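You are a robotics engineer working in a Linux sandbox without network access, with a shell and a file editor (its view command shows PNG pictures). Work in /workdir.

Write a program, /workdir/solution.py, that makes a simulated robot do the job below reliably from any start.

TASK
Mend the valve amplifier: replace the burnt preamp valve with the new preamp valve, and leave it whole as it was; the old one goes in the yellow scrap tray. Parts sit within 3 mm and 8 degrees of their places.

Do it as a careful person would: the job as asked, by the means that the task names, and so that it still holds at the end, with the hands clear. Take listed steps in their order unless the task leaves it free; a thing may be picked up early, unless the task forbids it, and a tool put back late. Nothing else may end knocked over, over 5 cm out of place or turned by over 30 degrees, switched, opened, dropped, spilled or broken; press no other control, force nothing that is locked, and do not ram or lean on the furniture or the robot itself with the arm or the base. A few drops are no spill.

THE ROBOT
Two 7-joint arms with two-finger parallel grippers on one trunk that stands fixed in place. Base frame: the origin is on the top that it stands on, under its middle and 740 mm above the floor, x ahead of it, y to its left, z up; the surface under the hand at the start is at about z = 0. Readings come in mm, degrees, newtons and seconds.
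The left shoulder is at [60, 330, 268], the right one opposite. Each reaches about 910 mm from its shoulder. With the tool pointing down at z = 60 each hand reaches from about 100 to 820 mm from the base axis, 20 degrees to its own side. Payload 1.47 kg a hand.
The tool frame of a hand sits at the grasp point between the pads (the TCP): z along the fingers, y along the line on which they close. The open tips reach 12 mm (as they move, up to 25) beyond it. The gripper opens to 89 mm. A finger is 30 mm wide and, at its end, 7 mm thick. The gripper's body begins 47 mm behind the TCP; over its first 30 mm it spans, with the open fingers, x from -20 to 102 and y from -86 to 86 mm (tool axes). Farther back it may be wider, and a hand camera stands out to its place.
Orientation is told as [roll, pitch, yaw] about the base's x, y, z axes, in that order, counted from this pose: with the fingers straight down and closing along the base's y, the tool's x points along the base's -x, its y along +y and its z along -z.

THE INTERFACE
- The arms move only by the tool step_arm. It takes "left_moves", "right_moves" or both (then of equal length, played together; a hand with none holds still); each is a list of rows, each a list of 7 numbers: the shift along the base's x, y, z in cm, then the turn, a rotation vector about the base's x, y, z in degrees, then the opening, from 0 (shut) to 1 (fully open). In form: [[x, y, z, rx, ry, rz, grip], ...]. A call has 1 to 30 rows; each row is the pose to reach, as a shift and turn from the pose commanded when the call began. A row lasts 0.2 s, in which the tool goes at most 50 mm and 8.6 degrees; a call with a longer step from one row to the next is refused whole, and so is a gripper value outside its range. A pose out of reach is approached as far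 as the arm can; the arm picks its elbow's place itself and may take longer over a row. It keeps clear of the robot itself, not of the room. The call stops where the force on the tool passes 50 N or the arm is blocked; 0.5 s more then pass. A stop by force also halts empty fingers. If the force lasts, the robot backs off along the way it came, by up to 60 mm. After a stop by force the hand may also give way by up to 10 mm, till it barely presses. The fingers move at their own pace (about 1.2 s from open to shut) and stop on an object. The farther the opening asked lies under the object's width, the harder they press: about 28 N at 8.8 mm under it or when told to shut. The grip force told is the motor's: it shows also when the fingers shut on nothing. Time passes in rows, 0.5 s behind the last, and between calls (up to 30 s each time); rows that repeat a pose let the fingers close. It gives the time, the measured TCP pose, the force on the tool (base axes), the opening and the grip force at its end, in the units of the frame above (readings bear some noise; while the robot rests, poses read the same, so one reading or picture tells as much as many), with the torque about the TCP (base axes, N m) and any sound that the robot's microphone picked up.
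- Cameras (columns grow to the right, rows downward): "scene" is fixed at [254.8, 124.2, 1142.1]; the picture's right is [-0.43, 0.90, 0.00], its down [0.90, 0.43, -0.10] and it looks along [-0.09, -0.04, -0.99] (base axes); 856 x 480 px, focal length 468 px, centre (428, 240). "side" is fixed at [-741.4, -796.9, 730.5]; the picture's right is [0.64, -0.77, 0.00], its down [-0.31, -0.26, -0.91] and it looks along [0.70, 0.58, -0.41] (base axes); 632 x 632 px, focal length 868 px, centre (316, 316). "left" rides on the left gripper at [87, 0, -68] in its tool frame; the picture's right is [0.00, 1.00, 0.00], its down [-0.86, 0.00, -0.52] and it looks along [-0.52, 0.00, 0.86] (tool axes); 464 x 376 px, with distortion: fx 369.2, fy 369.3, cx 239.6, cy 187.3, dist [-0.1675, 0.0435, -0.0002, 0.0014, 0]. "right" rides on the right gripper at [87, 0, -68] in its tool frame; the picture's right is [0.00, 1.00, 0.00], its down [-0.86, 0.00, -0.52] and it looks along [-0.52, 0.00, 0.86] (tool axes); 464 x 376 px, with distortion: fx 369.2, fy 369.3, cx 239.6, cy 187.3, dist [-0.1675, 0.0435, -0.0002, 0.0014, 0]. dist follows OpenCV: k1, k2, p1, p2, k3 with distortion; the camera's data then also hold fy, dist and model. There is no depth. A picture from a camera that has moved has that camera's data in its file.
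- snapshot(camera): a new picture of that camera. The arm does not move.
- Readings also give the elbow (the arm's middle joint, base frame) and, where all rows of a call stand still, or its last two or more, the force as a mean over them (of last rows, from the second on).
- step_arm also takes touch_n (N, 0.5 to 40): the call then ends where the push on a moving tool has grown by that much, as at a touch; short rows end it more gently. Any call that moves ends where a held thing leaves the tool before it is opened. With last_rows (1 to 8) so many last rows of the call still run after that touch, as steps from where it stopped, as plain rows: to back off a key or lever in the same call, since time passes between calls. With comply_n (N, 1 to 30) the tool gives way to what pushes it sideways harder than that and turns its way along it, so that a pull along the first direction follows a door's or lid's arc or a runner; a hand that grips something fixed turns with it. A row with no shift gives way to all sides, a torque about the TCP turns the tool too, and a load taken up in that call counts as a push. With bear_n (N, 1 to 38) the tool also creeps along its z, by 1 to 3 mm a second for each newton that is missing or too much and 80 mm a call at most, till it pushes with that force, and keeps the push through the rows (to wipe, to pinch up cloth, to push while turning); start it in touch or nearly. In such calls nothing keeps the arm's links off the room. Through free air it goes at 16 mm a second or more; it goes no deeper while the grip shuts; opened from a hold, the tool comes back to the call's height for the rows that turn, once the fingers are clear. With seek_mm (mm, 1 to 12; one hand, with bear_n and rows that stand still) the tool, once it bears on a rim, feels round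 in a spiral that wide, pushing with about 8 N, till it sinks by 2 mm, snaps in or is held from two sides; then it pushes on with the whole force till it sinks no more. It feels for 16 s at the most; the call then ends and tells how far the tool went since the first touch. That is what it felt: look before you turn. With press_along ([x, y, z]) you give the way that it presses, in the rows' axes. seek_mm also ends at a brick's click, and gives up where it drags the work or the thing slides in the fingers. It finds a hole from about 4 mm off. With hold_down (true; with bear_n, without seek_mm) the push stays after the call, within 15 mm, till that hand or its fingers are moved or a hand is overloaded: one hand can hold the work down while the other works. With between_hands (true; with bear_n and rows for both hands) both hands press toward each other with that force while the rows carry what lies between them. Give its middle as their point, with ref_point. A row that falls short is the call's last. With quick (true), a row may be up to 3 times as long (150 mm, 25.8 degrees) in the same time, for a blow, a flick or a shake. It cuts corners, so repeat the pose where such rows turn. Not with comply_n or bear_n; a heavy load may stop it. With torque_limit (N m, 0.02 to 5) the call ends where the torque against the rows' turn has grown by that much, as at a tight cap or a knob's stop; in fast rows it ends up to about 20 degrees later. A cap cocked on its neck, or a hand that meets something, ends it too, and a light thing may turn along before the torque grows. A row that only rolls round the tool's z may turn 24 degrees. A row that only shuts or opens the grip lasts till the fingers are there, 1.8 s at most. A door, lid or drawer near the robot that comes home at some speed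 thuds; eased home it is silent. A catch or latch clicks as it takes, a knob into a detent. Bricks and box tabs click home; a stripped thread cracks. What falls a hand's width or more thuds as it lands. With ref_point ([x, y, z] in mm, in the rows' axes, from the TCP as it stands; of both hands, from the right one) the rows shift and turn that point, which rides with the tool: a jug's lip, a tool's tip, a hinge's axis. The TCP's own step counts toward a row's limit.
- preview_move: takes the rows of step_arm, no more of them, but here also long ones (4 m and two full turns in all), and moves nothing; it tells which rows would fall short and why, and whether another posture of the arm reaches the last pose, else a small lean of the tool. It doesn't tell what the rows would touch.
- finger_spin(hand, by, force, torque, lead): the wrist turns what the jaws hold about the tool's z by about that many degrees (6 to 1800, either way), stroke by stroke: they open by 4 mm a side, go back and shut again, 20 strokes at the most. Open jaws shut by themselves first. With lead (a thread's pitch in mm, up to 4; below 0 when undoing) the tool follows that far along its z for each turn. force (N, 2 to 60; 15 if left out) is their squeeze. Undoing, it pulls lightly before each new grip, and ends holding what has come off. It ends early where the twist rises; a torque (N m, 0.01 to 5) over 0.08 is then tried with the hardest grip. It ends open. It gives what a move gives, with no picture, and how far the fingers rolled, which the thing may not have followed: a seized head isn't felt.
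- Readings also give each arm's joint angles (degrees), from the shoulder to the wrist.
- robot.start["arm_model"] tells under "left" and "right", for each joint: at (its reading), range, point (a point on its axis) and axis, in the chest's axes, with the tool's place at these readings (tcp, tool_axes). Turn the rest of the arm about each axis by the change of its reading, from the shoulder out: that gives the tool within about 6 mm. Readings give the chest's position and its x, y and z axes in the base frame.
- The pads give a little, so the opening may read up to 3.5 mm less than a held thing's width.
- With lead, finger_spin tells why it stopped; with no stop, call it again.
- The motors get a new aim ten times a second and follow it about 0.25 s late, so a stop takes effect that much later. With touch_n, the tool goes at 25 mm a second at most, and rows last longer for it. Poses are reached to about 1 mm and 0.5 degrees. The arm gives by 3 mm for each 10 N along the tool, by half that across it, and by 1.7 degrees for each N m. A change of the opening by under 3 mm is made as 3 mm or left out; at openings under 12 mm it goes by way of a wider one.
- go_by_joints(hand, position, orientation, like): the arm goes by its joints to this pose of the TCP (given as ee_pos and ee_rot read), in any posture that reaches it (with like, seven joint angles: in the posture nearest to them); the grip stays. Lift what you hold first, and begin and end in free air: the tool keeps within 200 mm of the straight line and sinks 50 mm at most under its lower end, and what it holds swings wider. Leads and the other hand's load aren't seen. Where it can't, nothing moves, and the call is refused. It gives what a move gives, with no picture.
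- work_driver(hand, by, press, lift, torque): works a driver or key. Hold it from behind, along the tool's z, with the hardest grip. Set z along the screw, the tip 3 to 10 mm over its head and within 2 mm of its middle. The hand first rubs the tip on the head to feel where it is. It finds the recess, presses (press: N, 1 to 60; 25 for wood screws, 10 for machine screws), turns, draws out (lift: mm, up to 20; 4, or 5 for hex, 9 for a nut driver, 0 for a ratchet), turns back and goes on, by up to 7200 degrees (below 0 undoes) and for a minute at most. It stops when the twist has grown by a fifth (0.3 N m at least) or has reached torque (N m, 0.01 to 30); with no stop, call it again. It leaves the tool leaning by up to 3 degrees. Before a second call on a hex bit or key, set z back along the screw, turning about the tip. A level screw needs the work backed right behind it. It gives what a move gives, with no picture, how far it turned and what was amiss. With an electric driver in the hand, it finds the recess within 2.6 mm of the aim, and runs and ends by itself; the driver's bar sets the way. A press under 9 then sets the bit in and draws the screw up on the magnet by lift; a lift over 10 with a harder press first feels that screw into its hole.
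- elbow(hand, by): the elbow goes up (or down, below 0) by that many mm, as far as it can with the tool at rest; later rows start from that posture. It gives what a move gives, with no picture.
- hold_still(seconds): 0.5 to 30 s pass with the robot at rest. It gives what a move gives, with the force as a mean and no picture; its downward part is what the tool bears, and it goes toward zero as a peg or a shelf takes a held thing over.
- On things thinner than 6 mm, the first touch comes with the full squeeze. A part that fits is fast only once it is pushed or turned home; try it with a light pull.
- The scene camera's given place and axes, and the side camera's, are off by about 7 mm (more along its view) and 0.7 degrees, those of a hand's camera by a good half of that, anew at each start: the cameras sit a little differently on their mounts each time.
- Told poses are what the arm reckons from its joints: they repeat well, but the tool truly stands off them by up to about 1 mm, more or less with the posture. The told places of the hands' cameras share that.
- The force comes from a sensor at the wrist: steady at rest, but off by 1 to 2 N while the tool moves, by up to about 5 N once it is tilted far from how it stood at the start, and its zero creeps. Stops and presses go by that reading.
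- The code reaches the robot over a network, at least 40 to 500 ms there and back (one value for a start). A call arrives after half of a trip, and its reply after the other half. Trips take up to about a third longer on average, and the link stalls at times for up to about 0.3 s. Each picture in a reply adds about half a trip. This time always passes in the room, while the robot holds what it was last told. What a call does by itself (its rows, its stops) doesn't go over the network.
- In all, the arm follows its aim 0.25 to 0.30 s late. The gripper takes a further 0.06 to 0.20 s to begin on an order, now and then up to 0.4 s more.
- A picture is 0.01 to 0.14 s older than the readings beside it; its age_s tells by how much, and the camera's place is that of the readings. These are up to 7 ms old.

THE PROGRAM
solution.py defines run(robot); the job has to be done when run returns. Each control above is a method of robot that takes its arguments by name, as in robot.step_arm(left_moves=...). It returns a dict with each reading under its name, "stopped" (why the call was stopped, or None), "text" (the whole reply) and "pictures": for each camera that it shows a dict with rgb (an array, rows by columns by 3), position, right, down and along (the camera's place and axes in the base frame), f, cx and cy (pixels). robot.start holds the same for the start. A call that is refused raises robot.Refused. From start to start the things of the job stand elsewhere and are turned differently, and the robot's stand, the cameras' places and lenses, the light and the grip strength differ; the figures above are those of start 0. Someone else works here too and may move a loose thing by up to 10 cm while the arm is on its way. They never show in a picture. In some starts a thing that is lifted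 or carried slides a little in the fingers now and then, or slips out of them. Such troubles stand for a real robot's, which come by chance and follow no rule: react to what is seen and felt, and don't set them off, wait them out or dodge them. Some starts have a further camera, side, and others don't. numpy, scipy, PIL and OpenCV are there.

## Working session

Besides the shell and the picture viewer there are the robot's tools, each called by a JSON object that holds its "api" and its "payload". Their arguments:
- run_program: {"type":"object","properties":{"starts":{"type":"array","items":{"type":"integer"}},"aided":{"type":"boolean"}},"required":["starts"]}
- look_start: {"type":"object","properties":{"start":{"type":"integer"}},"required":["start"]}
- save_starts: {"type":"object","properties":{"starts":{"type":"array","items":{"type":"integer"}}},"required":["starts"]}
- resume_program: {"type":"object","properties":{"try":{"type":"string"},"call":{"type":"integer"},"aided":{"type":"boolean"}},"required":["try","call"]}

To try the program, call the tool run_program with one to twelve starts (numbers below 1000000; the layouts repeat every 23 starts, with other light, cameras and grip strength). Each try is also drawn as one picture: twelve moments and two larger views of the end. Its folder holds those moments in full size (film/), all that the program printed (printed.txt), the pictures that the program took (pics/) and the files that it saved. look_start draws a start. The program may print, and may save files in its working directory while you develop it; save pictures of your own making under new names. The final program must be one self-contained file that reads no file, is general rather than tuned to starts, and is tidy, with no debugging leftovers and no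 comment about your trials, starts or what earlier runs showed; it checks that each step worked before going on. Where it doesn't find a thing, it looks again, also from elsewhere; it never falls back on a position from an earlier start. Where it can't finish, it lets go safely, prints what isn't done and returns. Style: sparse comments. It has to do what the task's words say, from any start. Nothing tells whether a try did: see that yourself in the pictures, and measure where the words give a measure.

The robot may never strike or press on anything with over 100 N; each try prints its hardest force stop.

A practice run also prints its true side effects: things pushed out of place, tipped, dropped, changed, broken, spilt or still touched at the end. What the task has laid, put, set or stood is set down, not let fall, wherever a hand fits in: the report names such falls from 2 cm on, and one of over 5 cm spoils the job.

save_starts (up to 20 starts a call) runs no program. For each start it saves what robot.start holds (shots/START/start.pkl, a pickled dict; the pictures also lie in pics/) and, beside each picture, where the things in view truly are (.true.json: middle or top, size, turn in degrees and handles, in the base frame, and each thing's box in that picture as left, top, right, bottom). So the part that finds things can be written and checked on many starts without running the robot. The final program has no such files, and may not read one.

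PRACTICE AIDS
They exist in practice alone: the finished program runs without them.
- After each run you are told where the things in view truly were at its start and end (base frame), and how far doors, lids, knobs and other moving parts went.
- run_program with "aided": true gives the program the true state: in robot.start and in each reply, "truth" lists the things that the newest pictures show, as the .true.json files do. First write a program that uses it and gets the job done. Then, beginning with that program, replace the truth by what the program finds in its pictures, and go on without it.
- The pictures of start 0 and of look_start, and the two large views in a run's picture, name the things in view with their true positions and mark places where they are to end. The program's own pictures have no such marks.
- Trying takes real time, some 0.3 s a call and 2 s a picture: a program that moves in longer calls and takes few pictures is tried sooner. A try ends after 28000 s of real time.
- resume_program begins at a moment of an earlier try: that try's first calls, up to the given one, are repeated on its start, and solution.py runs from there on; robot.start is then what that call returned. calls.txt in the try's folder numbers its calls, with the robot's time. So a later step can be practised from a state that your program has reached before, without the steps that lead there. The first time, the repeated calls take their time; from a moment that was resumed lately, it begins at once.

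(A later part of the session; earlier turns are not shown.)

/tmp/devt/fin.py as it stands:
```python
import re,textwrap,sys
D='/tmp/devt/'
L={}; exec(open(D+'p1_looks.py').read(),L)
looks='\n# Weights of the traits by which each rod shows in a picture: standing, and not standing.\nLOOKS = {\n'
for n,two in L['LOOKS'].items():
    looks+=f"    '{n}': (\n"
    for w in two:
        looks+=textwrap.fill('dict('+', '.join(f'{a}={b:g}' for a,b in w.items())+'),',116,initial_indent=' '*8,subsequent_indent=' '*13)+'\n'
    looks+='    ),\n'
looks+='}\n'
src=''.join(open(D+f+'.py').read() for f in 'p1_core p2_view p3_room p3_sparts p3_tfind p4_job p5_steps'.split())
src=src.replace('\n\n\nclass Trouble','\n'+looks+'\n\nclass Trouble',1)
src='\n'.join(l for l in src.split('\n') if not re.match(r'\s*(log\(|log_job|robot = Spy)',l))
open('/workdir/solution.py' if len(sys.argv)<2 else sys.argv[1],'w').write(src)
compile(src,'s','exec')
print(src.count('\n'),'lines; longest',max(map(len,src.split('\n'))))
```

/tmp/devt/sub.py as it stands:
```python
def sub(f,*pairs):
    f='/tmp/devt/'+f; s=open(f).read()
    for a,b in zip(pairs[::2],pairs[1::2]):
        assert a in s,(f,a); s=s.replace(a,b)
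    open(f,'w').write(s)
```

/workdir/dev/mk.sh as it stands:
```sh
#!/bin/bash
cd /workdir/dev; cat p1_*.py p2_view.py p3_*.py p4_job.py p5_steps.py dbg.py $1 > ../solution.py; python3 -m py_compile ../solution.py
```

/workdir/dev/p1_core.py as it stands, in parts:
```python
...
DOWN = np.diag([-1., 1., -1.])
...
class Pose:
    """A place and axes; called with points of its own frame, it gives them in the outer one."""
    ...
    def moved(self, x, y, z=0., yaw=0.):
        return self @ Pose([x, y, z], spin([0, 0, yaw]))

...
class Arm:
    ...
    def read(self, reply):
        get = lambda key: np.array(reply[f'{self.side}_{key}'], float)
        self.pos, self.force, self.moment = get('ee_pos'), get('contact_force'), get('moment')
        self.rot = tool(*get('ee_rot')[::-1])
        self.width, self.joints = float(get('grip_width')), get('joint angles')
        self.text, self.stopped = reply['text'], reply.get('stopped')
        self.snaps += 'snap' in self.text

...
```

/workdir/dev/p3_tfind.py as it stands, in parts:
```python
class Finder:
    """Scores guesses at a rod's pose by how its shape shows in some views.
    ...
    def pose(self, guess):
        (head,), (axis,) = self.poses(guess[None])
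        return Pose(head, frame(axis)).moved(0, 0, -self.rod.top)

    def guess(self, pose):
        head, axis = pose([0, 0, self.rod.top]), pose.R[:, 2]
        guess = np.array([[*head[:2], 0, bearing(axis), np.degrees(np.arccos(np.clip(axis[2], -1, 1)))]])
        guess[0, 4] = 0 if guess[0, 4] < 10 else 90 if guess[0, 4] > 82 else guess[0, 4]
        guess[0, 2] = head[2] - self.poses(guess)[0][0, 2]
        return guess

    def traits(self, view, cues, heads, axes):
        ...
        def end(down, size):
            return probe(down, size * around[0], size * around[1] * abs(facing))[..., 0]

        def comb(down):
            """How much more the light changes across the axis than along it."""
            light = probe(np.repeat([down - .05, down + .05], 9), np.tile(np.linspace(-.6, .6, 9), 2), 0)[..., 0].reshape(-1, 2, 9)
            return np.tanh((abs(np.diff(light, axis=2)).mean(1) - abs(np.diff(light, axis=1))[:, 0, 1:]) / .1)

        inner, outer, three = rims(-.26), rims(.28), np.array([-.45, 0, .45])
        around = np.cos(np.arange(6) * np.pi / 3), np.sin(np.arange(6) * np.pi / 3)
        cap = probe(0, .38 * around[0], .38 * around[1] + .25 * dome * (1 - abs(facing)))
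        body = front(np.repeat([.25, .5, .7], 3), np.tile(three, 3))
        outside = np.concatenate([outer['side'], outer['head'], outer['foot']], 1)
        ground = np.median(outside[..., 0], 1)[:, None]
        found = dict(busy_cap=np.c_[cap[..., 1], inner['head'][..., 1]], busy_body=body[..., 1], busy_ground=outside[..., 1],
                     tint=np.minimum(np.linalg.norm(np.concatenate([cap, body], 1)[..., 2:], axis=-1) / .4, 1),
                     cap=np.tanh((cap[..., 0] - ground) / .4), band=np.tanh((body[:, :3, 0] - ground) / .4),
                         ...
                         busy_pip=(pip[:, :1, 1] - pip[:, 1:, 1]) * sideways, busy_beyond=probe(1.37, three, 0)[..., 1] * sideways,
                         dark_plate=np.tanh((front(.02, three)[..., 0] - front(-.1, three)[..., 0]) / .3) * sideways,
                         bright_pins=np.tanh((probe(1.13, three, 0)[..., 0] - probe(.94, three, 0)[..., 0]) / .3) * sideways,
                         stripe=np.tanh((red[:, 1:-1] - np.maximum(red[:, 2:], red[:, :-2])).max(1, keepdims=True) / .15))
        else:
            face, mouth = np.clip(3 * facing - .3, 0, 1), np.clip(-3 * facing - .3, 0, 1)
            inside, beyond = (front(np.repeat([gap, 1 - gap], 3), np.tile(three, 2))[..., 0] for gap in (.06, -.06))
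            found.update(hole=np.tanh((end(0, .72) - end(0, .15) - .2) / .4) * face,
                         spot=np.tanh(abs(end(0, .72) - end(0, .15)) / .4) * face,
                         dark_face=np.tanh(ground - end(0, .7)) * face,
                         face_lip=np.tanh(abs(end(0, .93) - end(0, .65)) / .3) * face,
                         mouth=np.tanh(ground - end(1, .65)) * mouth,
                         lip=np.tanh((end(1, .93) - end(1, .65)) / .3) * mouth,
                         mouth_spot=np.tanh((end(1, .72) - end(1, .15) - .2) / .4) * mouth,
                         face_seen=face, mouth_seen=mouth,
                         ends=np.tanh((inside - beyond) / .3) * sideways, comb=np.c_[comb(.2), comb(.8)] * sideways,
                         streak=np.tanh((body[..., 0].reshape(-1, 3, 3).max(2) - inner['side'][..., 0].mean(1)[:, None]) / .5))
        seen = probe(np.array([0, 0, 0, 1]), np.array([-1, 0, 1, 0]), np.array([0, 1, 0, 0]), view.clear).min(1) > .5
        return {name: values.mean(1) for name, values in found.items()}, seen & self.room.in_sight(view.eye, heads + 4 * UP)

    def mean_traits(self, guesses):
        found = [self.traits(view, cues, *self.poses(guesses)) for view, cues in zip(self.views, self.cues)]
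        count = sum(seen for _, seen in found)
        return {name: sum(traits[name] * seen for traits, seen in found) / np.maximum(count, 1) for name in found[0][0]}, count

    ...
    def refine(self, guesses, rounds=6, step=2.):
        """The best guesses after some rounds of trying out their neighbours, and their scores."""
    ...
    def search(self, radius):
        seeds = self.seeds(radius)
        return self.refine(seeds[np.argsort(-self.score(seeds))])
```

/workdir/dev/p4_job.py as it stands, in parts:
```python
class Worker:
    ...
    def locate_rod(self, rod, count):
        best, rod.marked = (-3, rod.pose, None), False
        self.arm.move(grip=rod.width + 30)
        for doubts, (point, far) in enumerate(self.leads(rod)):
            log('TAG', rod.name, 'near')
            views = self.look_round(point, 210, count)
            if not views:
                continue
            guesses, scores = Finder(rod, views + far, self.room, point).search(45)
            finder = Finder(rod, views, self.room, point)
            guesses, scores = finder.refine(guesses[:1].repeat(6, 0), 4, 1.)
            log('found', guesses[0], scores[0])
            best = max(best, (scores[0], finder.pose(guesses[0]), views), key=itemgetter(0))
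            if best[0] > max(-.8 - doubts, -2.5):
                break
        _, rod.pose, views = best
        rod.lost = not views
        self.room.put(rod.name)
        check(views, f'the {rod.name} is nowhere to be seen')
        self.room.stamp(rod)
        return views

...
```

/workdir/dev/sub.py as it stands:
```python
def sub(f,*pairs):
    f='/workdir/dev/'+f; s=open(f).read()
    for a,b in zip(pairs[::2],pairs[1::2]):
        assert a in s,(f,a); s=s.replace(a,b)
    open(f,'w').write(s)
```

```bash
cd /workdir/dev; cat p5_steps.py; cat dbg.py; cat fin.py
```

```text
class Job(Worker):
    def __init__(self, robot):
        super().__init__(robot)
        self.amp, self.socket, self.cage, self.shield = Amplifier(), Socket(), Cage(), Shield()
        self.old, self.new = Valve('burnt valve'), Valve('new valve')
        self.tray, self.shots, self.troubled = None, [], False

    def survey(self):
        arm, shift = self.arm, 15 * len(self.shots)
        if not self.shots:
            for q in np.array([[100., -30, -100, 95, 0, 70, -90], [150, -10, -168, 80, 0, 75, -90]]):
                self.other.by_joints(*self.other.forward(q)[:2], q)
        arm.move(arm.p + UP * max(400 - arm.p[2], 0), grip=OPEN)
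        log('TAG', 'survey')
        for x, y in ((230, 470), (230, 100), (210, -200)):
            p, T = self.aim(np.array([x + shift, y, 0.]), 180 - shift / 2, 560, 20)
            q = arm.posture(p, T)
            if (q is not None and arm.by_joints(p, T, q)) or self.travel(p, T):
                self.shots.append(self.take())
        check(self.shots, 'the table is out of view')
        pictures = [shot[0] for shot in self.shots]
        self.mount = measure_mount(pictures, self.told)
        self.grey = np.median([light_and_hue(picture['rgb'])[1] for picture in pictures], (0, 1, 2))
        far = self.map_table()
        log('TAG', 'cage round')
        self.align(far, self.look_round(self.cage.pose([0, 0, self.cage.ROOF]), 220))
        self.map_table()

    def align(self, far, near):
        """Fits the amplifier's place and the camera's tilt, which the fingers show only roughly, to all views at once."""
        place = lambda x: self.amp.pose.moved(x[0], x[1], 0, x[2])

        def outline(x, view):
            hand = Pose(view.p, view.T)
            curves = self.cage.outline(place(x).moved(0, 0, DECK), view) + self.amp.outline(place(x), view) * (view in far)
            return [((hand @ Pose(R=spin(-x[3:])) @ hand.inverse())(points), colour) for points, colour in curves]

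        x, share = fit(far + near, outline, np.zeros(6), [5, 5, 2, .5, .5, .5], WIDE)
        log('align', x, place(x).p, share)
        check(near and share > .45, 'the cage is not to be seen on the amplifier')
        self.mount = [spin(x[3:]) @ told for told in self.mount]
        self.place_amp(place(x))

    def map_table(self):
        room, views = self.room, [View(*shot, self.mount, OPEN, self.grey) for shot in self.shots]
        check(self.find_amp(views), 'the amplifier is not to be seen')
        check(self.find_tray(views), 'the scrap tray is not to be seen')
        score, board = room.match(views, 'green', 12, (44, 39))
        log('board', score, board.p)
        if score > .3:
            room.put('board', room.block(board, (50, 45), 12), room.disc(board.p, 20, 21))
        self.new.pose, self.new.lost = board if score > .3 else self.amp.pose.moved(0, -220), True
        self.cage.pose = self.amp.pose.moved(0, 0, DECK)
        room.stamp(self.cage)
        room.scan(views)
        self.floor = Part.FLOOR
        return views

    def find_amp(self, views):
        amp, fits = Amplifier(), []
        score, chassis = self.room.match(views, 'red', 50, (72, 142))
        for turn in (0, 180):
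            amp.pose = chassis.moved(0, 0, 0, turn).moved(-amp.BACK, 0)
            fits.append(amp.refit(views, [10, 10, .01, .01, .01, 4], reaches=(12, 8, 5, 3, 2)))
        pose, share = max(fits, key=itemgetter(1))
        log('amp', score, pose.p, share)
        if score > .3 and share > .3 and pose.gap(self.amp.pose) > 8:
            self.place_amp(pose)
        return score > .3 and share > .3

    def place_amp(self, pose):
        self.amp.pose, self.socket.pose = pose, pose.moved(0, self.amp.SOCKET, DECK)
        self.room.put('amplifier', *self.amp.heights(self.room))

    def find_tray(self, views):
        room = self.room
        score, tray = room.match(views, 'yellow', 18, (65, 50))
        log('tray', score, tray.p, bearing(tray.R[:, 0]))
        if score > .6:
            self.tray = tray
            room.put('tray', room.block(tray, (66, 51), 26) - room.block(tray, (55, 40), 22))
        return score > .6

    def locate_tray(self):
        for i, place in enumerate([self.tray.p] + self.places_round(self.tray.p)):
            log('TAG', 'tray')
            views = self.look_round(place, 360 if i else 270, 1 if self.held else 2)
            if views and self.find_tray(views):
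                return views
        raise Trouble('the scrap tray is nowhere to be seen')

    def locate_cage(self):
        cage, room = Cage(), self.room
        # The height and half size of the handle, and the cage's pose under it: standing, or lying on either side.
        rests = [(level + 104, (8, 26), Pose(UP * level)) for level in (0, DECK)]
        rests += [(37, (12, 26), Pose().moved(0, 0, 0, turn).moved(-43.5, 0) @ cage.LYING) for turn in (0, 180)]
        for place in self.places_round(self.cage.middle())[:4]:
            log('TAG', 'cage far')
            views, fits = self.look_round(place * [1, 1, 0] + UP * 110, 380), [(None, 0)]
            for height, half, rest in rests * bool(views):
                score, handle = room.match(views, 'wood', height, half, np.linalg.norm(room.xy - place[:2], axis=-1) < 200)
                cage.pose = handle.moved(0, 0, 0, 180 * (handle.R[:, 0] @ self.amp.pose.R[:, 0] < 0)) @ rest
                log('handle', height, score, handle.p)
                if score > .2:
                    fits.append(cage.refit(views, [6, 6, 0, 0, 0, 8], reaches=(14, 10, 7, 4, 2, 2)))
            pose, share = max(fits, key=itemgetter(1))
            if share > .4:
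                self.cage.pose, self.cage.lost = pose, False
                return room.stamp(self.cage)
        raise Trouble('the cage is nowhere to be seen standing or lying flat')

    def locate(self, part):
        if part is self.cage:
            return self.locate_cage()
        views = self.locate_rod(part, 4 if part is self.new else 3)
        if part is self.new and part.upright():
            part.find_stripe(views, self.room.without(part))

    def in_socket(self, part):
        return isinstance(part, Rod) and part.upright() and part.pose.gap(self.socket.pose) < 8

    def approach(self, part):
        """Brings the open hand over a part, and returns the place where it is to grip."""
        if not self.in_socket(part):
            return self.reach_for(part)
        p, part.span = self.socket.pose([0, 0, part.GRIP + 2]), part.width
        self.arm.move(grip=part.width + 14)
        check(self.travel(p + HOVER * UP, self.socket.pose.R @ tool(0)), 'the socket is out of reach')
        return p

    def sight(self, part, view):
        """How a part has shifted from where it was thought to be, or None if it isn't there."""
        if isinstance(part, Valve) and self.in_socket(part):
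            return Pose() if self.sight_socket(view) else None
        if isinstance(part, Valve) or (part is self.shield and abs(part.pose.R[2, 2]) < .985):
            finder = Finder(part, [view], self.room, part.middle())
            guesses, scores = finder.refine(finder.guess(part.pose).repeat(6, 0), 4, 1.2)
            log('sight', finder.pose(guesses[0]).p - part.pose.p, scores[0])
            return Pose() if scores[0] > -6 else None
        pose, share = part.refit([view], part.RESTING, reaches=FAR)
        return pose @ part.pose.inverse() if share > .6 else None

    def sight_socket(self, view):
        pose, share = self.socket.refit([view], self.socket.RESTING, reaches=WIDE)
        if share > .5 and self.socket.empty:
            self.socket.pose = pose
        return share > .5 and pose.gap(self.socket.pose) < 3

    def pick(self, part):
        arm = self.arm
        for doubts in range(3):
            before = part.middle()
            if part.lost or (part is self.new and not self.in_socket(part)):
                self.locate(part)
            found_again = doubts and np.linalg.norm(part.middle() - before) < 3
            p = self.approach(part)
            log('TAG', part.name, 'over')
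            view = self.view()
            shift = self.sight(part, view)
            if not shift and part is self.shield and part.upright() and part.find_mouth(view):
                continue
            shift = shift or (found_again and Pose())
            if shift:
                part.pose = shift @ part.pose
                break
            self.lose(part)
        check(shift, f'the {part.name} is not where it was seen')
        part.lost, seated = True, self.in_socket(part)
        if seated and part is self.shield:
            self.socket.pose = Pose(part.pose.p, self.socket.pose.R)
        self.take_hold(part, shift(p), shift.R @ arm.T)
        self.settle(part)
        self.carry(part, 66 if seated else 100 if part is self.cage and part.pose.p[2] > 50 else 26)

    def lose(self, part):
        part.lost = True
        self.arm.move(self.arm.p + UP * 60)
        if part.pose.p[2] > DECK - 5:
            self.recheck_amp()

    def recheck_amp(self):
        log('TAG', 'amp')
        views = self.look_round(self.amp.pose([30, 0, DECK]), 450)
        check(views and self.find_amp(views), 'the amplifier is not to be seen')

    def settle(self, part):
        """Works out where the closed fingers have brought a part that still rests on its place."""
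        hand = Pose(self.arm.pos, self.arm.T)
        if isinstance(part, Rod) and part.span == part.width:
            local = hand.inverse() @ part.pose
            axis = unit(local.R[:, 2] * [1, 0, 1])
            part.pose = hand @ Pose(local([0, 0, 30]) * [1, 0, 1], spin(np.degrees(np.cross(local.R[:, 2], axis))) @ local.R)
            part.pose = part.pose.moved(0, 0, -30)
        part.marked = False
        if part is self.old or hand.R[:, 2] @ part.pose.R[:, 2] > -.998:
            return
        log('TAG', part.name, 'grip')
        view = self.view()
        if part is self.new and not part.find_stripe([view], Room()):
            return
        pose, share = part.refit([view], part.GRIPPED, Pose(part.pose([0, 0, part.length]), hand.R), WIDE)
        if share > .3:
            part.pose, part.marked = pose, share > .5

    def park(self):
        places = {self.cage: ((45, 123), (60, 400)), self.shield: ((30, 30), (120, 200))}
        half, near = places.get(self.held, ((40, 40), (150, -190)))
        near = self.amp.pose.moved(*near)
        if self.held is self.cage and self.in_hand.R[2, 2] > -.9:
            half, near = (65, 123), Pose(self.amp.pose([60, 570, 0]), self.cage.pose.R @ Cage.LYING.R.T).moved(-60, 0)
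        elif self.in_hand.R[2, 2] > -.9:
            half, near = (45, 45), self.amp.pose.moved(30, 630)
        self.set_down(self.free_spots(half, near))

    def press_home(self, home, clear):
        """Lowers the held part from the height clear onto its home, pushes it in and lets go."""
        arm, part, snaps = self.arm, self.held, self.arm.snaps
        p, T = self.pose_for(home)
        arm.move(p + UP * clear, T, step=8, rest=2)
        above = self.lower(p, 4)
        if above > 13:
            arm.move(rest=8, bear_n=6, seek_mm=3)
            above = self.lower(np.r_[arm.p[:2], p[2]], 4)
        check(abs(above) < 13, f'the {part.name} does not go onto its place')
        for more, options in ((0, {}), (3, {}), (6, {}), (6, {'seek_mm': 3})):
            arm.move(rest=9, bear_n=part.PUSH + more, **options)
            if arm.snaps > snaps or arm.stopped:
                break
        if not arm.stopped:
            arm.move(arm.p + UP * (part.PUSH + more) / 4, rest=1)
        check(arm.snaps > snaps, f'the {part.name} did not snap home')
        self.in_hand = Pose(arm.pos, arm.T).inverse() @ home
        self.let_go()
        log('TAG', part.name, 'home')
        view = self.view()
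        if part is self.new:
            arm.move(T=self.socket.pose.R @ tool(0), rest=1)
            view = self.view()
            part.find_stripe([view], Room())
        pose, share = part.refit([view], part.SEATED)
        off = home.inverse() @ pose
        log('off', off.p, bearing(off.R[:, 0]), share)
        close = abs(np.r_[off.p, bearing(off.R[:, 0])]) < [2, 2, 5 if part is self.new else 3, 5]
        check(share > .5 and close.all(), f'the {part.name} does not sit right')

    def take_cage_off(self):
        self.pick(self.cage)
        self.shield.pose = self.socket.pose.moved(0, 0, 0, 180)
        self.room.stamp(self.shield)
        self.park()

    def take_shield_off(self):
        self.old.pose = self.socket.pose.moved(0, 0, 2)
        self.room.stamp(self.old)
        self.pick(self.shield)
        self.park()

    def scrap_old_valve(self):
        old = self.old
        self.pick(old)
        self.socket.empty = True
        self.locate_tray()
        self.set_down([self.tray.moved(x, 0, 4) for x in (0, 25, -25)], stand=False)
        finder = Finder(old, self.locate_tray(), self.room, self.tray.p)
        guesses, scores = finder.search(85)
        log('found', guesses[0], scores[0])
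        old.lost = True
        check(scores[0] > -2 and (abs(self.tray.inverse()(finder.pose(guesses[0])([0, 0, 27]))) < [60, 45, 40]).all(),
              'the burnt valve is not in the tray')

    def held_straight(self):
        x, _, z = self.in_hand([0, 0, self.held.GRIP])
        return self.in_hand.R[2, 2] < -.995 and abs(x) < 6 and z > -6

    def keyed(self):
        """Whether the new valve is held straight, with its stripe toward the camera."""
        return self.held_straight() and self.new.marked and abs(bearing(self.in_hand.R[:, 0])) < 30

    def pick_until(self, part, ready):
        """Picks a part up, and parks it and grips it anew until it is held the right way."""
        for _ in range(4):
            self.pick(part)
            if ready():
                return
            self.park()
        raise Trouble(f'the {part.name} could not be gripped the right way')

    def fit_new_valve(self):
        valve = self.new
        self.pick_until(valve, self.keyed)
        home = lambda: self.socket.pose.moved(0, 0, 2, 180)
        check(self.travel(*self.pose_for(home().moved(0, 0, 42))), 'the socket is out of reach')
        log('TAG', 'socket')
        view = self.view()
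        check(self.sight_socket(view), 'the socket is not where it was')
        self.follow_held()
        check(valve.find_stripe([view], Room()), 'the stripe has turned out of view')
        self.in_hand = Pose(self.arm.pos, self.arm.T).inverse() @ valve.pose
        self.gauge(view)
        check(self.keyed(), 'the new valve has turned in the fingers')
        self.press_home(home(), 16)
        self.socket.empty = False

    def put_shield_on(self):
        self.pick_until(self.shield, self.held_straight)
        turn = bearing(DOWN @ self.in_hand.R[:, 0])
        home = self.socket.pose.moved(0, 0, 0, 180 if abs(turn) > 155 else turn)
        check(self.travel(*self.pose_for(home.moved(0, 0, 72))), 'the socket is out of reach')
        log('TAG', 'shield up')
        view = self.view()
        check(self.sight_socket(view), 'the socket is not where it was')
        self.gauge(view)
        self.press_home(home, 66)

    def put_cage_on(self):
        self.pick_until(self.cage, self.held_straight)
        home = self.amp.pose.moved(0, 0, DECK)
        check(self.travel(*self.pose_for(home.moved(0, 0, 100))), 'the amplifier is out of reach')
        log('TAG', 'cage up')
        self.gauge(self.view())
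        self.press_home(home, 90)

    def recover(self):
        """After trouble: notes where a dropped part should lie, sets a held one down, and frees the hand."""
        arm, part = self.arm, self.held
        if part and arm.width < part.span - 3:
            self.held, part.lost = None, True
            part.pose = Pose(arm.pos * [1, 1, 0], self.amp.pose.R)
        elif not part and arm.grip == 0:
            arm.move(grip=arm.width + 14)
        if self.shield.lost and np.linalg.norm((self.shield.pose.p - self.socket.pose.p)[:2]) < 20:
            self.shield.pose, self.shield.lost = self.socket.pose.moved(0, 0, 0, 180), False
        arm.move(arm.p + UP * np.clip(260 - arm.p[2], 0, 100), step=10)
        if self.held:
            self.park()

    def attempt(self, step, tries=6):
        for _ in range(tries):
            try:
                if self.troubled:
                    self.recover()
                self.troubled = False
                step()
                return True
            except (Trouble, self.robot.Refused) as trouble:
                print(f'Trouble: {trouble}.')
                log('TROUBLE', trouble)
                self.troubled = True
        return False

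    def withdraw(self):
        arm = self.arm
        if self.troubled:
            self.attempt(lambda: None, 2)
        if self.held:
            self.lower(arm.p * [1, 1, 0], 3)
            self.let_go()
        arm.move(arm.p + UP * max(320 - arm.p[2], 0))


def run(robot):
    robot = Spy(robot)
    job = Job(robot)
    log_job(job)
    steps = [(job.survey, 'find the amplifier'), (job.take_cage_off, 'take the cage off'),
             (job.take_shield_off, 'take the shield off'), (job.scrap_old_valve, 'put the burnt valve in the scrap tray'),
             (job.fit_new_valve, 'fit the new valve'), (job.put_shield_on, 'put the shield back'),
             (job.put_cage_on, 'put the cage back')]
    while steps and job.attempt(steps[0][0]):
        steps.pop(0)
    job.withdraw()
    print('Not done: ' + ', '.join(words for _, words in steps) + '.' if steps else 'The amplifier is mended.')

import pickle as _pk
_D={}
def log(*a):
    if a[0]=='TAG': _D['spy'].tag='_'.join(a[1:]).replace(' ','_'); return
    if a[0] in('found','sight','off','refit','TROUBLE','stripe'): a=a+tuple(_truth(a))
    with open('log.txt','a') as f: print(*[np.round(x,2) if isinstance(x,(np.ndarray,float)) else x for x in a],file=f)
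class Spy:
    def __init__(s,r): s.r=r; s.start=r.start; s.Refused=r.Refused; s.n=0; s.truth={}; s.tag=''; s.note(r.start); s.pics=[]; s.last=r.start; _D['spy']=s
    def note(s,o):
        for t in o.get('truth',[]): s.truth[t['name']+('_top' if 'top' in t else '')]=t
    def __getattr__(s,name):
        def call(**kw):
            s.n+=1
            try: o=getattr(s.r,name)(**kw)
            except s.Refused as e:
                log(s.n,name,'REFUSED',str(e)[:200]); raise
            s.note(o)
            opt={k:v for k,v in kw.items() if not k.endswith('_moves') and k not in('position','orientation','like','hand')}
            h='right' if 'right_moves' in kw or kw.get('hand')=='right' else 'left'
            if name=='snapshot':
                p=dict(o['pictures'][kw['camera']]); p.pop('rgb')
                s.pics.append(dict(n=s.n,tag=s.tag,cam=kw['camera'],pic=p,truth=o.get('truth'),pos=s.last['left_ee_pos'],rot=s.last['left_ee_rot'],w=s.last['left_grip_width']))
                cv2.imwrite(f"v{s.n:03d}_{s.tag}.png",o['pictures'][kw['camera']]['rgb'][...,::-1])
                _pk.dump(s.pics,open('pics.pkl','wb'))
                log(s.n,'snap',s.tag)
            elif name=='preview_move':
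                if 'every row is in reach' not in o['text']: log(s.n,'preview',o['text'][:120])
            else:
                s.last=o
                extra=[l[:150] for l in o['text'].split('\n') if not l.startswith(('left_','right_','time','chest','left joints allow','right joints allow'))]
                log(s.n,name[:4],h[0],'t',o['time'],o[h+'_ee_pos'],o[h+'_ee_rot'],'F',o[h+'_contact_force'],'M',o[h+'_moment'],'w',o[h+'_grip_width'],'J',[int(j) for j in o[h+'_joint angles']],opt or '',extra or '')
            return o
        return call

NAMES={'cage':'valve cage','shield':'valve shield','burnt':'burnt preamp valve','new':'new preamp valve','socket':'new preamp valve'}
def _truth(a):
    s=_D['spy']; t=s.truth.get(NAMES.get(s.tag.split('_')[0]))
    return ['| T',t['centre'],t['yaw'],t['tilt']] if t else []
def log_job(job):
    _D['job']=job
    if 'hook' in globals(): hook(job)
import re,textwrap,sys
D='/workdir/dev/'
L={}; exec(open(D+'p1_looks.py').read(),L)
looks='\n# Weights of the traits by which each rod shows in a picture: standing, and not standing.\nLOOKS = {\n'
for n,two in L['LOOKS'].items():
    looks+=f"    '{n}': (\n"
    for w in two:
        looks+=textwrap.fill('dict('+', '.join(f'{a}={b:g}' for a,b in w.items())+'),',116,initial_indent=' '*8,subsequent_indent=' '*13)+'\n'
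    looks+='    ),\n'
looks+='}\n'
src=''.join(open(D+f+'.py').read() for f in 'p1_core p2_view p3_room p3_sparts p3_tfind p4_job p5_steps'.split())
src=src.replace('\n\n\nclass Trouble','\n'+looks+'\n\nclass Trouble',1)
src='\n'.join(l for l in src.split('\n') if not re.match(r'\s*(log\(|log_job|robot = Spy)',l))
open('/workdir/solution.py' if len(sys.argv)<2 else sys.argv[1],'w').write(src)
compile(src,'s','exec')
print(src.count('\n'),'lines; longest',max(map(len,src.split('\n'))))
```

```bash
cd /workdir/dev; cat train_s.py; cat /tmp/bash_jobs.1000/22d8f84f24be/stdout; cat /tmp/bash_jobs.1000/22d8f84f24be/rc; cat hook_flip.py; cat hook_drop.py; cat res.sh
```

```text
import sys,time; sys.path.insert(0,'/workdir/dev')
from train2 import *
from multiprocessing import Pool
F_='/tmp/data_s2.pkl'
def sets():
    for case in all_cases():
        if case['k']!='s' or case['t']['tilt']>170: continue
        if case['key'] in('27_78s165',): case['sets']={k:v for k,v in list(case['sets'].items())[:6]}
        yield case
def work(case):
    out={}; rng=np.random.default_rng(int(time.time()*1e3)%10**6)
    d,key=case['d'],case['key']; rod=Shield(); H,A=true_pose(case)
    for tag,V,room in view_sets(case):
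        far='far' in tag
        if len(V)<2: continue
        M_=[np.eye(3)-np.outer(v.axes[:,2],v.axes[:,2]) for v in V]; aim=np.linalg.solve(sum(M_)+1e-6*np.eye(3),sum(m@v.eye for m,v in zip(M_,V)))
        away=d>'015' and np.linalg.norm((aim-H)[:2])>(150 if far else 50)
        f=Finder(rod,V,room,aim if away else H+rng.normal(0,25 if far else 4,3)*[1,1,0])
        S=f.seeds(190 if far else 45)
        S=S[np.argsort(-f.score(S))]; X,s=f.refine(S)
        Xa=np.r_[f.refine(S[S[:,4]>0],1,1.5)[0],f.refine(S[S[:,4]>0],3)[0],X[X[:,4]>0]]
        mid=lambda H,A:H-A*28.5
        def errs(X):
            Hs,As=f.poses(X); return np.linalg.norm(mid(Hs,As)-mid(H,A),axis=1),np.degrees(np.arccos(np.clip(As@A,-1,1)))
        def feats(X):
            F,c=f.mean_traits(X); return np.array(list(F.values())).T,c,list(F)
        M,cnt,names=feats(Xa); sa=f.score(Xa); err,ang=errs(Xa)
        pen=sa-sum(w*(M[:,names.index(n)] if n in names else 1) for n,w in rod.looks[1].items())
        bad=((err>13)|(np.minimum(ang,180-ang)>30))&(cnt>0)
        D=dict(names=names,neg=np.c_[M,np.minimum(pen,0)*(pen<-.6)][bad][np.argsort(-sa[bad])][:30],pos=None,far=far,off=np.zeros((0,len(names))),flip=None)
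        Xt=true_X(f,H,A); msg=''
        if Xt[0,4]==90 and not away:
            fl=Xt.copy(); fl[0,:2]=(H-A*57)[:2]; fl[0,3]+=180
            near=lambda X:X+rng.normal(size=(60,5)).clip(-1.7,1.7)*[.8,.8,0,0,0]
            def best(X):
                C=near(X); sc=f.score(C); return C[sc.argmax()][None],sc.max()
            (Xb,st),(Fb,sf)=best(Xt),best(fl)
            P,c,_=feats(Xb)
            if c[0]>0:
                D['pos']=P[0]; D['flip']=feats(Fb)[0][0]
                C=Xt+rng.normal(size=(400,5))*[4,4,0,9,0]; e,a=errs(C); C=C[(e>3.5)|(a>7)]; C=C[np.argsort(-f.score(C))[:8]]; D['off']=feats(C)[0]
            G,sg=f.refine(np.r_[X[:1],f.guess(f.pose(X[0])@Pose(UP*57,spin([0,180,0])))].repeat(6,0),4,1.)
            e,a=errs(G[:1]); msg=f"{key} {tag} n{c[0]} true {st:.1f} flip {sf:.1f} best {sg[0]:.1f} rival {sa[bad].max() if bad.any() else -9:.1f} err {e[0]:.1f} ang {a[0]:.0f}"
            D['stat']=(far,st,sf,e[0],a[0],sa[bad].max() if bad.any() else -9)
        elif bad.any() and sa[bad].max()>-3: msg=f"{key} {tag} AWAY/UP rival {sa[bad].max():.1f} {Xa[bad][sa[bad].argmax()].round()}"
        D['msg']=msg; out[key,tag]=D
    return out
def mine(verbose):
    DATA=pickle.load(open(F_,'rb')) if os.path.exists(F_) else {}
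    with Pool(2) as pool:
        for out in pool.imap(work,list(sets())):
            for k,D in out.items():
                if k in DATA and DATA[k]['names']==D['names']:
                    D['neg']=np.r_[DATA[k]['neg'],D['neg']][-120:]; D['off']=np.r_[DATA[k]['off'],D['off']][-24:]
                DATA[k]=D
                if verbose and D['msg']: print(D['msg'],flush=True)
    pickle.dump(DATA,open(F_,'wb'))
    for far in (0,1):
        s=np.array([D['stat'] for D in DATA.values() if 'stat' in D and D['far']==far],float)
        print('far' if far else 'near',len(s),'true mean %.1f min %.1f'%(s[:,1].mean(),s[:,1].min()),'wrong way',(s[:,4]>90).sum(),'err>4',((s[:,3]>4)|(np.minimum(s[:,4],180-s[:,4])>8)).sum(),'median err %.1f'%np.median(s[:,3]),'rival>true',(s[:,5]>s[:,1]).sum(),flush=True)
def solve(drop=()):
    D=list(pickle.load(open(F_,'rb')).values()); names=D[0]['names']; use=np.array([n not in drop for n in names])
    Q=[v for v in D if v['pos'] is not None]
    P=np.array([v['pos'] for v in Q]); N_=[v['neg'] for v in D if len(v['neg'])]
    Nf=np.concatenate(N_); idx=np.repeat(np.arange(len(N_)),[len(n) for n in N_])
    Fl=np.array([v['pos']-v['flip'] for v in Q]); Wf=np.array([.25 if v['far'] else 1.5 for v in Q])
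    Of=np.concatenate([v['pos']-v['off'] for v in Q]); Wo=np.concatenate([np.full(len(v['off']),(.3 if v['far'] else 1)/len(v['off'])) for v in Q])
    sig=lambda z:1/(1+np.exp(-z))
    def loss(x):
        w=x[:-1]*use; zp=P@w+x[-1]; z=Nf[:,:-1]@w+x[-1]+Nf[:,-1]
        e=np.exp(np.minimum(2*z,60)); S=np.bincount(idx,e)+1e-30; zz=np.log(S)/2
        l=np.logaddexp(0,1.5-zp).sum()+np.logaddexp(0,zz+1).sum()*.7+(Wf*np.logaddexp(0,1-Fl@w)).sum()+(Wo*np.logaddexp(0,1-Of@w)).sum()+.02*(w**2).sum()+.2*np.sqrt(w**2+.003).sum()
        gp=-sig(1.5-zp); gn=.7*sig(zz+1)[idx]*e/S[idx]
        return l,np.r_[(P.T@gp+Nf[:,:-1].T@gn-Fl.T@(Wf*sig(1-Fl@w))-Of.T@(Wo*sig(1-Of@w))+.04*w+.2*w/np.sqrt(w**2+.003))*use,gp.sum()+gn.sum()]
    r=minimize(loss,np.zeros(len(names)+1),jac=True); w=r.x
    small=abs(w[:-1])<.3; w[-1]+=P.mean(0)[small]@w[:-1][small]
    W={**{n:float(round(x,1)) for n,x,sm in zip(names,w,small) if not sm},'bias':float(round(w[-1],1))}
    print('loss %.1f'%r.fun,W,flush=True); return W
def store(W):
    L=lib('p1_looks')['LOOKS']; L['shield']=(L['shield'][0],W); write(L); LOOKS['shield']=L['shield']
if __name__=='__main__':
    n=int(sys.argv[1])
    for i in range(n):
        mine(i==n-1 and '-v' in sys.argv)
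        if '-n' not in sys.argv: store(solve(sys.argv[2].split(',') if len(sys.argv)>2 else ()))
near 33 true mean -1.3 min -5.4 wrong way 9 err>4 6 median err 1.5 rival>true 4
far 37 true mean -1.5 min -7.3 wrong way 5 err>4 6 median err 1.5 rival>true 4
loss 50.8 {'tint': -0.9, 'cap': -3.3, 'band': 0.8, 'core': 2.6, 'dark_side': -3.1, 'dark_head': 1.0, 'sharp_head': -4.7, 'sharp_foot': 2.5, 'sharp_neck': 7.6, 'hole': 7.6, 'face_lip': -9.6, 'mouth': 6.3, 'lip': 5.8, 'mouth_spot': -1.8, 'face_seen': -2.3, 'ends': 5.5, 'comb': 9.9, 'streak': 0.9, 'bias': -13.7}
near 33 true mean 6.1 min 1.5 wrong way 0 err>4 1 median err 1.4 rival>true 0
far 37 true mean 5.6 min -1.4 wrong way 2 err>4 2 median err 1.2 rival>true 0
loss 49.1 {'tint': -1.6, 'cap': -0.7, 'band': 0.7, 'core': 1.7, 'dark_side': -3.2, 'dark_head': 0.4, 'sharp_head': -2.4, 'sharp_foot': 2.1, 'sharp_neck': 8.2, 'hole': 7.8, 'face_lip': -7.5, 'mouth': 7.3, 'lip': 6.6, 'mouth_spot': -4.0, 'face_seen': -1.3, 'mouth_seen': -3.1, 'ends': 5.9, 'comb': 9.2, 'streak': 2.7, 'bias': -17.7}

def hook(job):
    rng=np.random.default_rng(int(job.robot.start['pictures']['left']['rgb'].sum()))
    spy=job.robot; real=spy.__getattr__('step_arm')
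    plan=[['shield',0,int(rng.integers(21,25))]]
    log('PLAN',plan); st=dict(last=None,count={},flips=0)
    def step(**kw):
        part=job.held; rows=kw['left_moves']
        if part is not st['last'] and part: st['count'][part.name]=st['count'].get(part.name,-1)+1
        st['last']=part
        for pl in plan:
            if part and pl[0]==part.name and st['count'][part.name]>=pl[1] and len(kw)==1 and rows[0][6]==0 and len(rows)>2:
                if pl[2]>=len(rows): pl[2]-=len(rows); continue
                k=pl[2]; plan.remove(pl)
                rows=rows[:k]+[r[:6]+[(part.span+12)/OPEN] for r in (rows+rows[-1:]*2)[k:k+2]]
                real(left_moves=rows); o=real(left_moves=[[0,0,0,0,0,0,0]]); log('DROP',part.name,o['left_ee_pos'])
                return dict(o,stopped='left the tool')
        return real(**kw)
    spy.step_arm=step
    loc=job.locate_rod
    def locate_rod(rod,count):
        v=loc(rod,count)
        if not rod.upright() and not st['flips']:
            st['flips']+=1; rod.pose=rod.pose@Pose(UP*57,spin([0,180,0])); log('FLIPPED')
        return v
    job.locate_rod=locate_rod
    job.scrap_old_valve=job.fit_new_valve=job.put_cage_on=lambda:None

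MODE='rod'
def hook(job):
    rng=np.random.default_rng(int(job.robot.start['pictures']['left']['rgb'].sum()))
    spy=job.robot; real=spy.__getattr__('step_arm')
    if MODE=='cage': plan=[['cage',0,int(rng.integers(19,29))]]
    else: plan=[[n,int(rng.integers(0,2)) if n=='shield' else 0,int(rng.integers(6,34))] for n in rng.choice(['shield','burnt valve','new valve'],2,replace=False)]
    log('PLAN',plan); st=dict(last=None,count={})
    def step(**kw):
        part=job.held; rows=kw['left_moves']
        if part is not st['last'] and part: st['count'][part.name]=st['count'].get(part.name,-1)+1
        st['last']=part
        for pl in plan:
            if part and pl[0]==part.name and st['count'][part.name]>=pl[1] and len(kw)==1 and rows[0][6]==0 and len(rows)>2:
                if pl[2]>=len(rows): pl[2]-=len(rows); continue
                k=pl[2]; plan.remove(pl)
                rows=rows[:k]+[r[:6]+[(part.span+12)/OPEN] for r in (rows+rows[-1:]*2)[k:k+2]]
                real(left_moves=rows); o=real(left_moves=[[0,0,0,0,0,0,0]]); log('DROP',part.name,o['left_ee_pos'])
                return dict(o,stopped='left the tool')
        return real(**kw)
    spy.step_arm=step
    if MODE=='cage':
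        def stop():
            raise SystemExit
        job.take_shield_off=job.scrap_old_valve=job.fit_new_valve=job.put_shield_on=job.put_cage_on=lambda:None
#!/bin/sh
cd /workdir/runs
for d in $1_*; do echo "$d $(tail -1 $d/printed.txt) | slips $(grep -c 'left the tool' $d/log.txt) | leant $(grep -c leant $d/log.txt) | $(grep TROUBLE $d/log.txt | cut -d'|' -f1 | cut -c9- | tr '\n' ';')"; donecat: /tmp/bash_jobs.1000/22d8f84f24be/rc: No such file or directory
```

```bash
cd /workdir/dev; python3 - <<'E'
from sub import sub
sub('p4_job.py',"""            guesses, scores = Finder(rod, views + far, self.room, point).search(45)
            finder = Finder(rod, views, self.room, point)
            guesses, scores = finder.refine(guesses[:1].repeat(6, 0), 4, 1.)
""","""            guesses = Finder(rod, views + far, self.room, point).search(45)[0][:1]
            finder = Finder(rod, views, self.room, point)
            if guesses[0, 4] == 90:
                guesses = np.r_[guesses, finder.guess(finder.pose(guesses[0]).moved(0, 0, rod.length) @ Pose(R=DOWN))]
            guesses, scores = finder.refine(guesses.repeat(6, 0), 4, 1.)
""")
E
sleep 100; cat /tmp/bash_jobs.1000/22d8f84f24be/stdout | tail -4; cat /tmp/bash_jobs.1000/22d8f84f24be/rc
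```

```text
loss 49.1 {'tint': -1.6, 'cap': -0.7, 'band': 0.7, 'core': 1.7, 'dark_side': -3.2, 'dark_head': 0.4, 'sharp_head': -2.4, 'sharp_foot': 2.1, 'sharp_neck': 8.2, 'hole': 7.8, 'face_lip': -7.5, 'mouth': 7.3, 'lip': 6.6, 'mouth_spot': -4.0, 'face_seen': -1.3, 'mouth_seen': -3.1, 'ends': 5.9, 'comb': 9.2, 'streak': 2.7, 'bias': -17.7}
near 33 true mean 5.5 min 1.6 wrong way 0 err>4 0 median err 1.4 rival>true 0
far 37 true mean 5.2 min -2.5 wrong way 2 err>4 1 median err 1.2 rival>true 0
loss 52.0 {'tint': -2.2, 'cap': -1.3, 'band': 0.7, 'core': 2.0, 'dark_side': -3.6, 'dark_head': 0.6, 'sharp_head': -1.8, 'sharp_foot': 2.2, 'sharp_neck': 8.3, 'hole': 7.4, 'face_lip': -6.0, 'mouth': 7.9, 'lip': 7.9, 'mouth_spot': -3.9, 'face_seen': -1.5, 'mouth_seen': -3.0, 'ends': 5.9, 'comb': 9.6, 'streak': 2.6, 'bias': -19.1}
0
```

```bash
cd /workdir/dev; python3 - <<'E'
from sub import sub
sub('p3_tfind.py',"""                         spot=np.tanh(abs(end(0, .72) - end(0, .15)) / .4) * face,
                         dark_face=np.tanh(ground - end(0, .7)) * face,
""","")
L={}; exec(open('p1_looks.py').read(),L)
used={k for v in L['LOOKS'].values() for w in v for k in w}
import re
src=open('p3_tfind.py').read()
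names=set(re.findall(r'(?:\(|, | {5,})([a-z_]+)=',src[src.index('inner, outer, three'):src.index('def mean_traits')]))|{p+n for p in('dark_','sharp_') for n in('side','head','foot','neck')}
print(sorted(names-used), sorted(used-names))
E
./mk.sh hook_flip.py
```

```text
['axis', 'dark_plate', 'keepdims'] ['bias']
```

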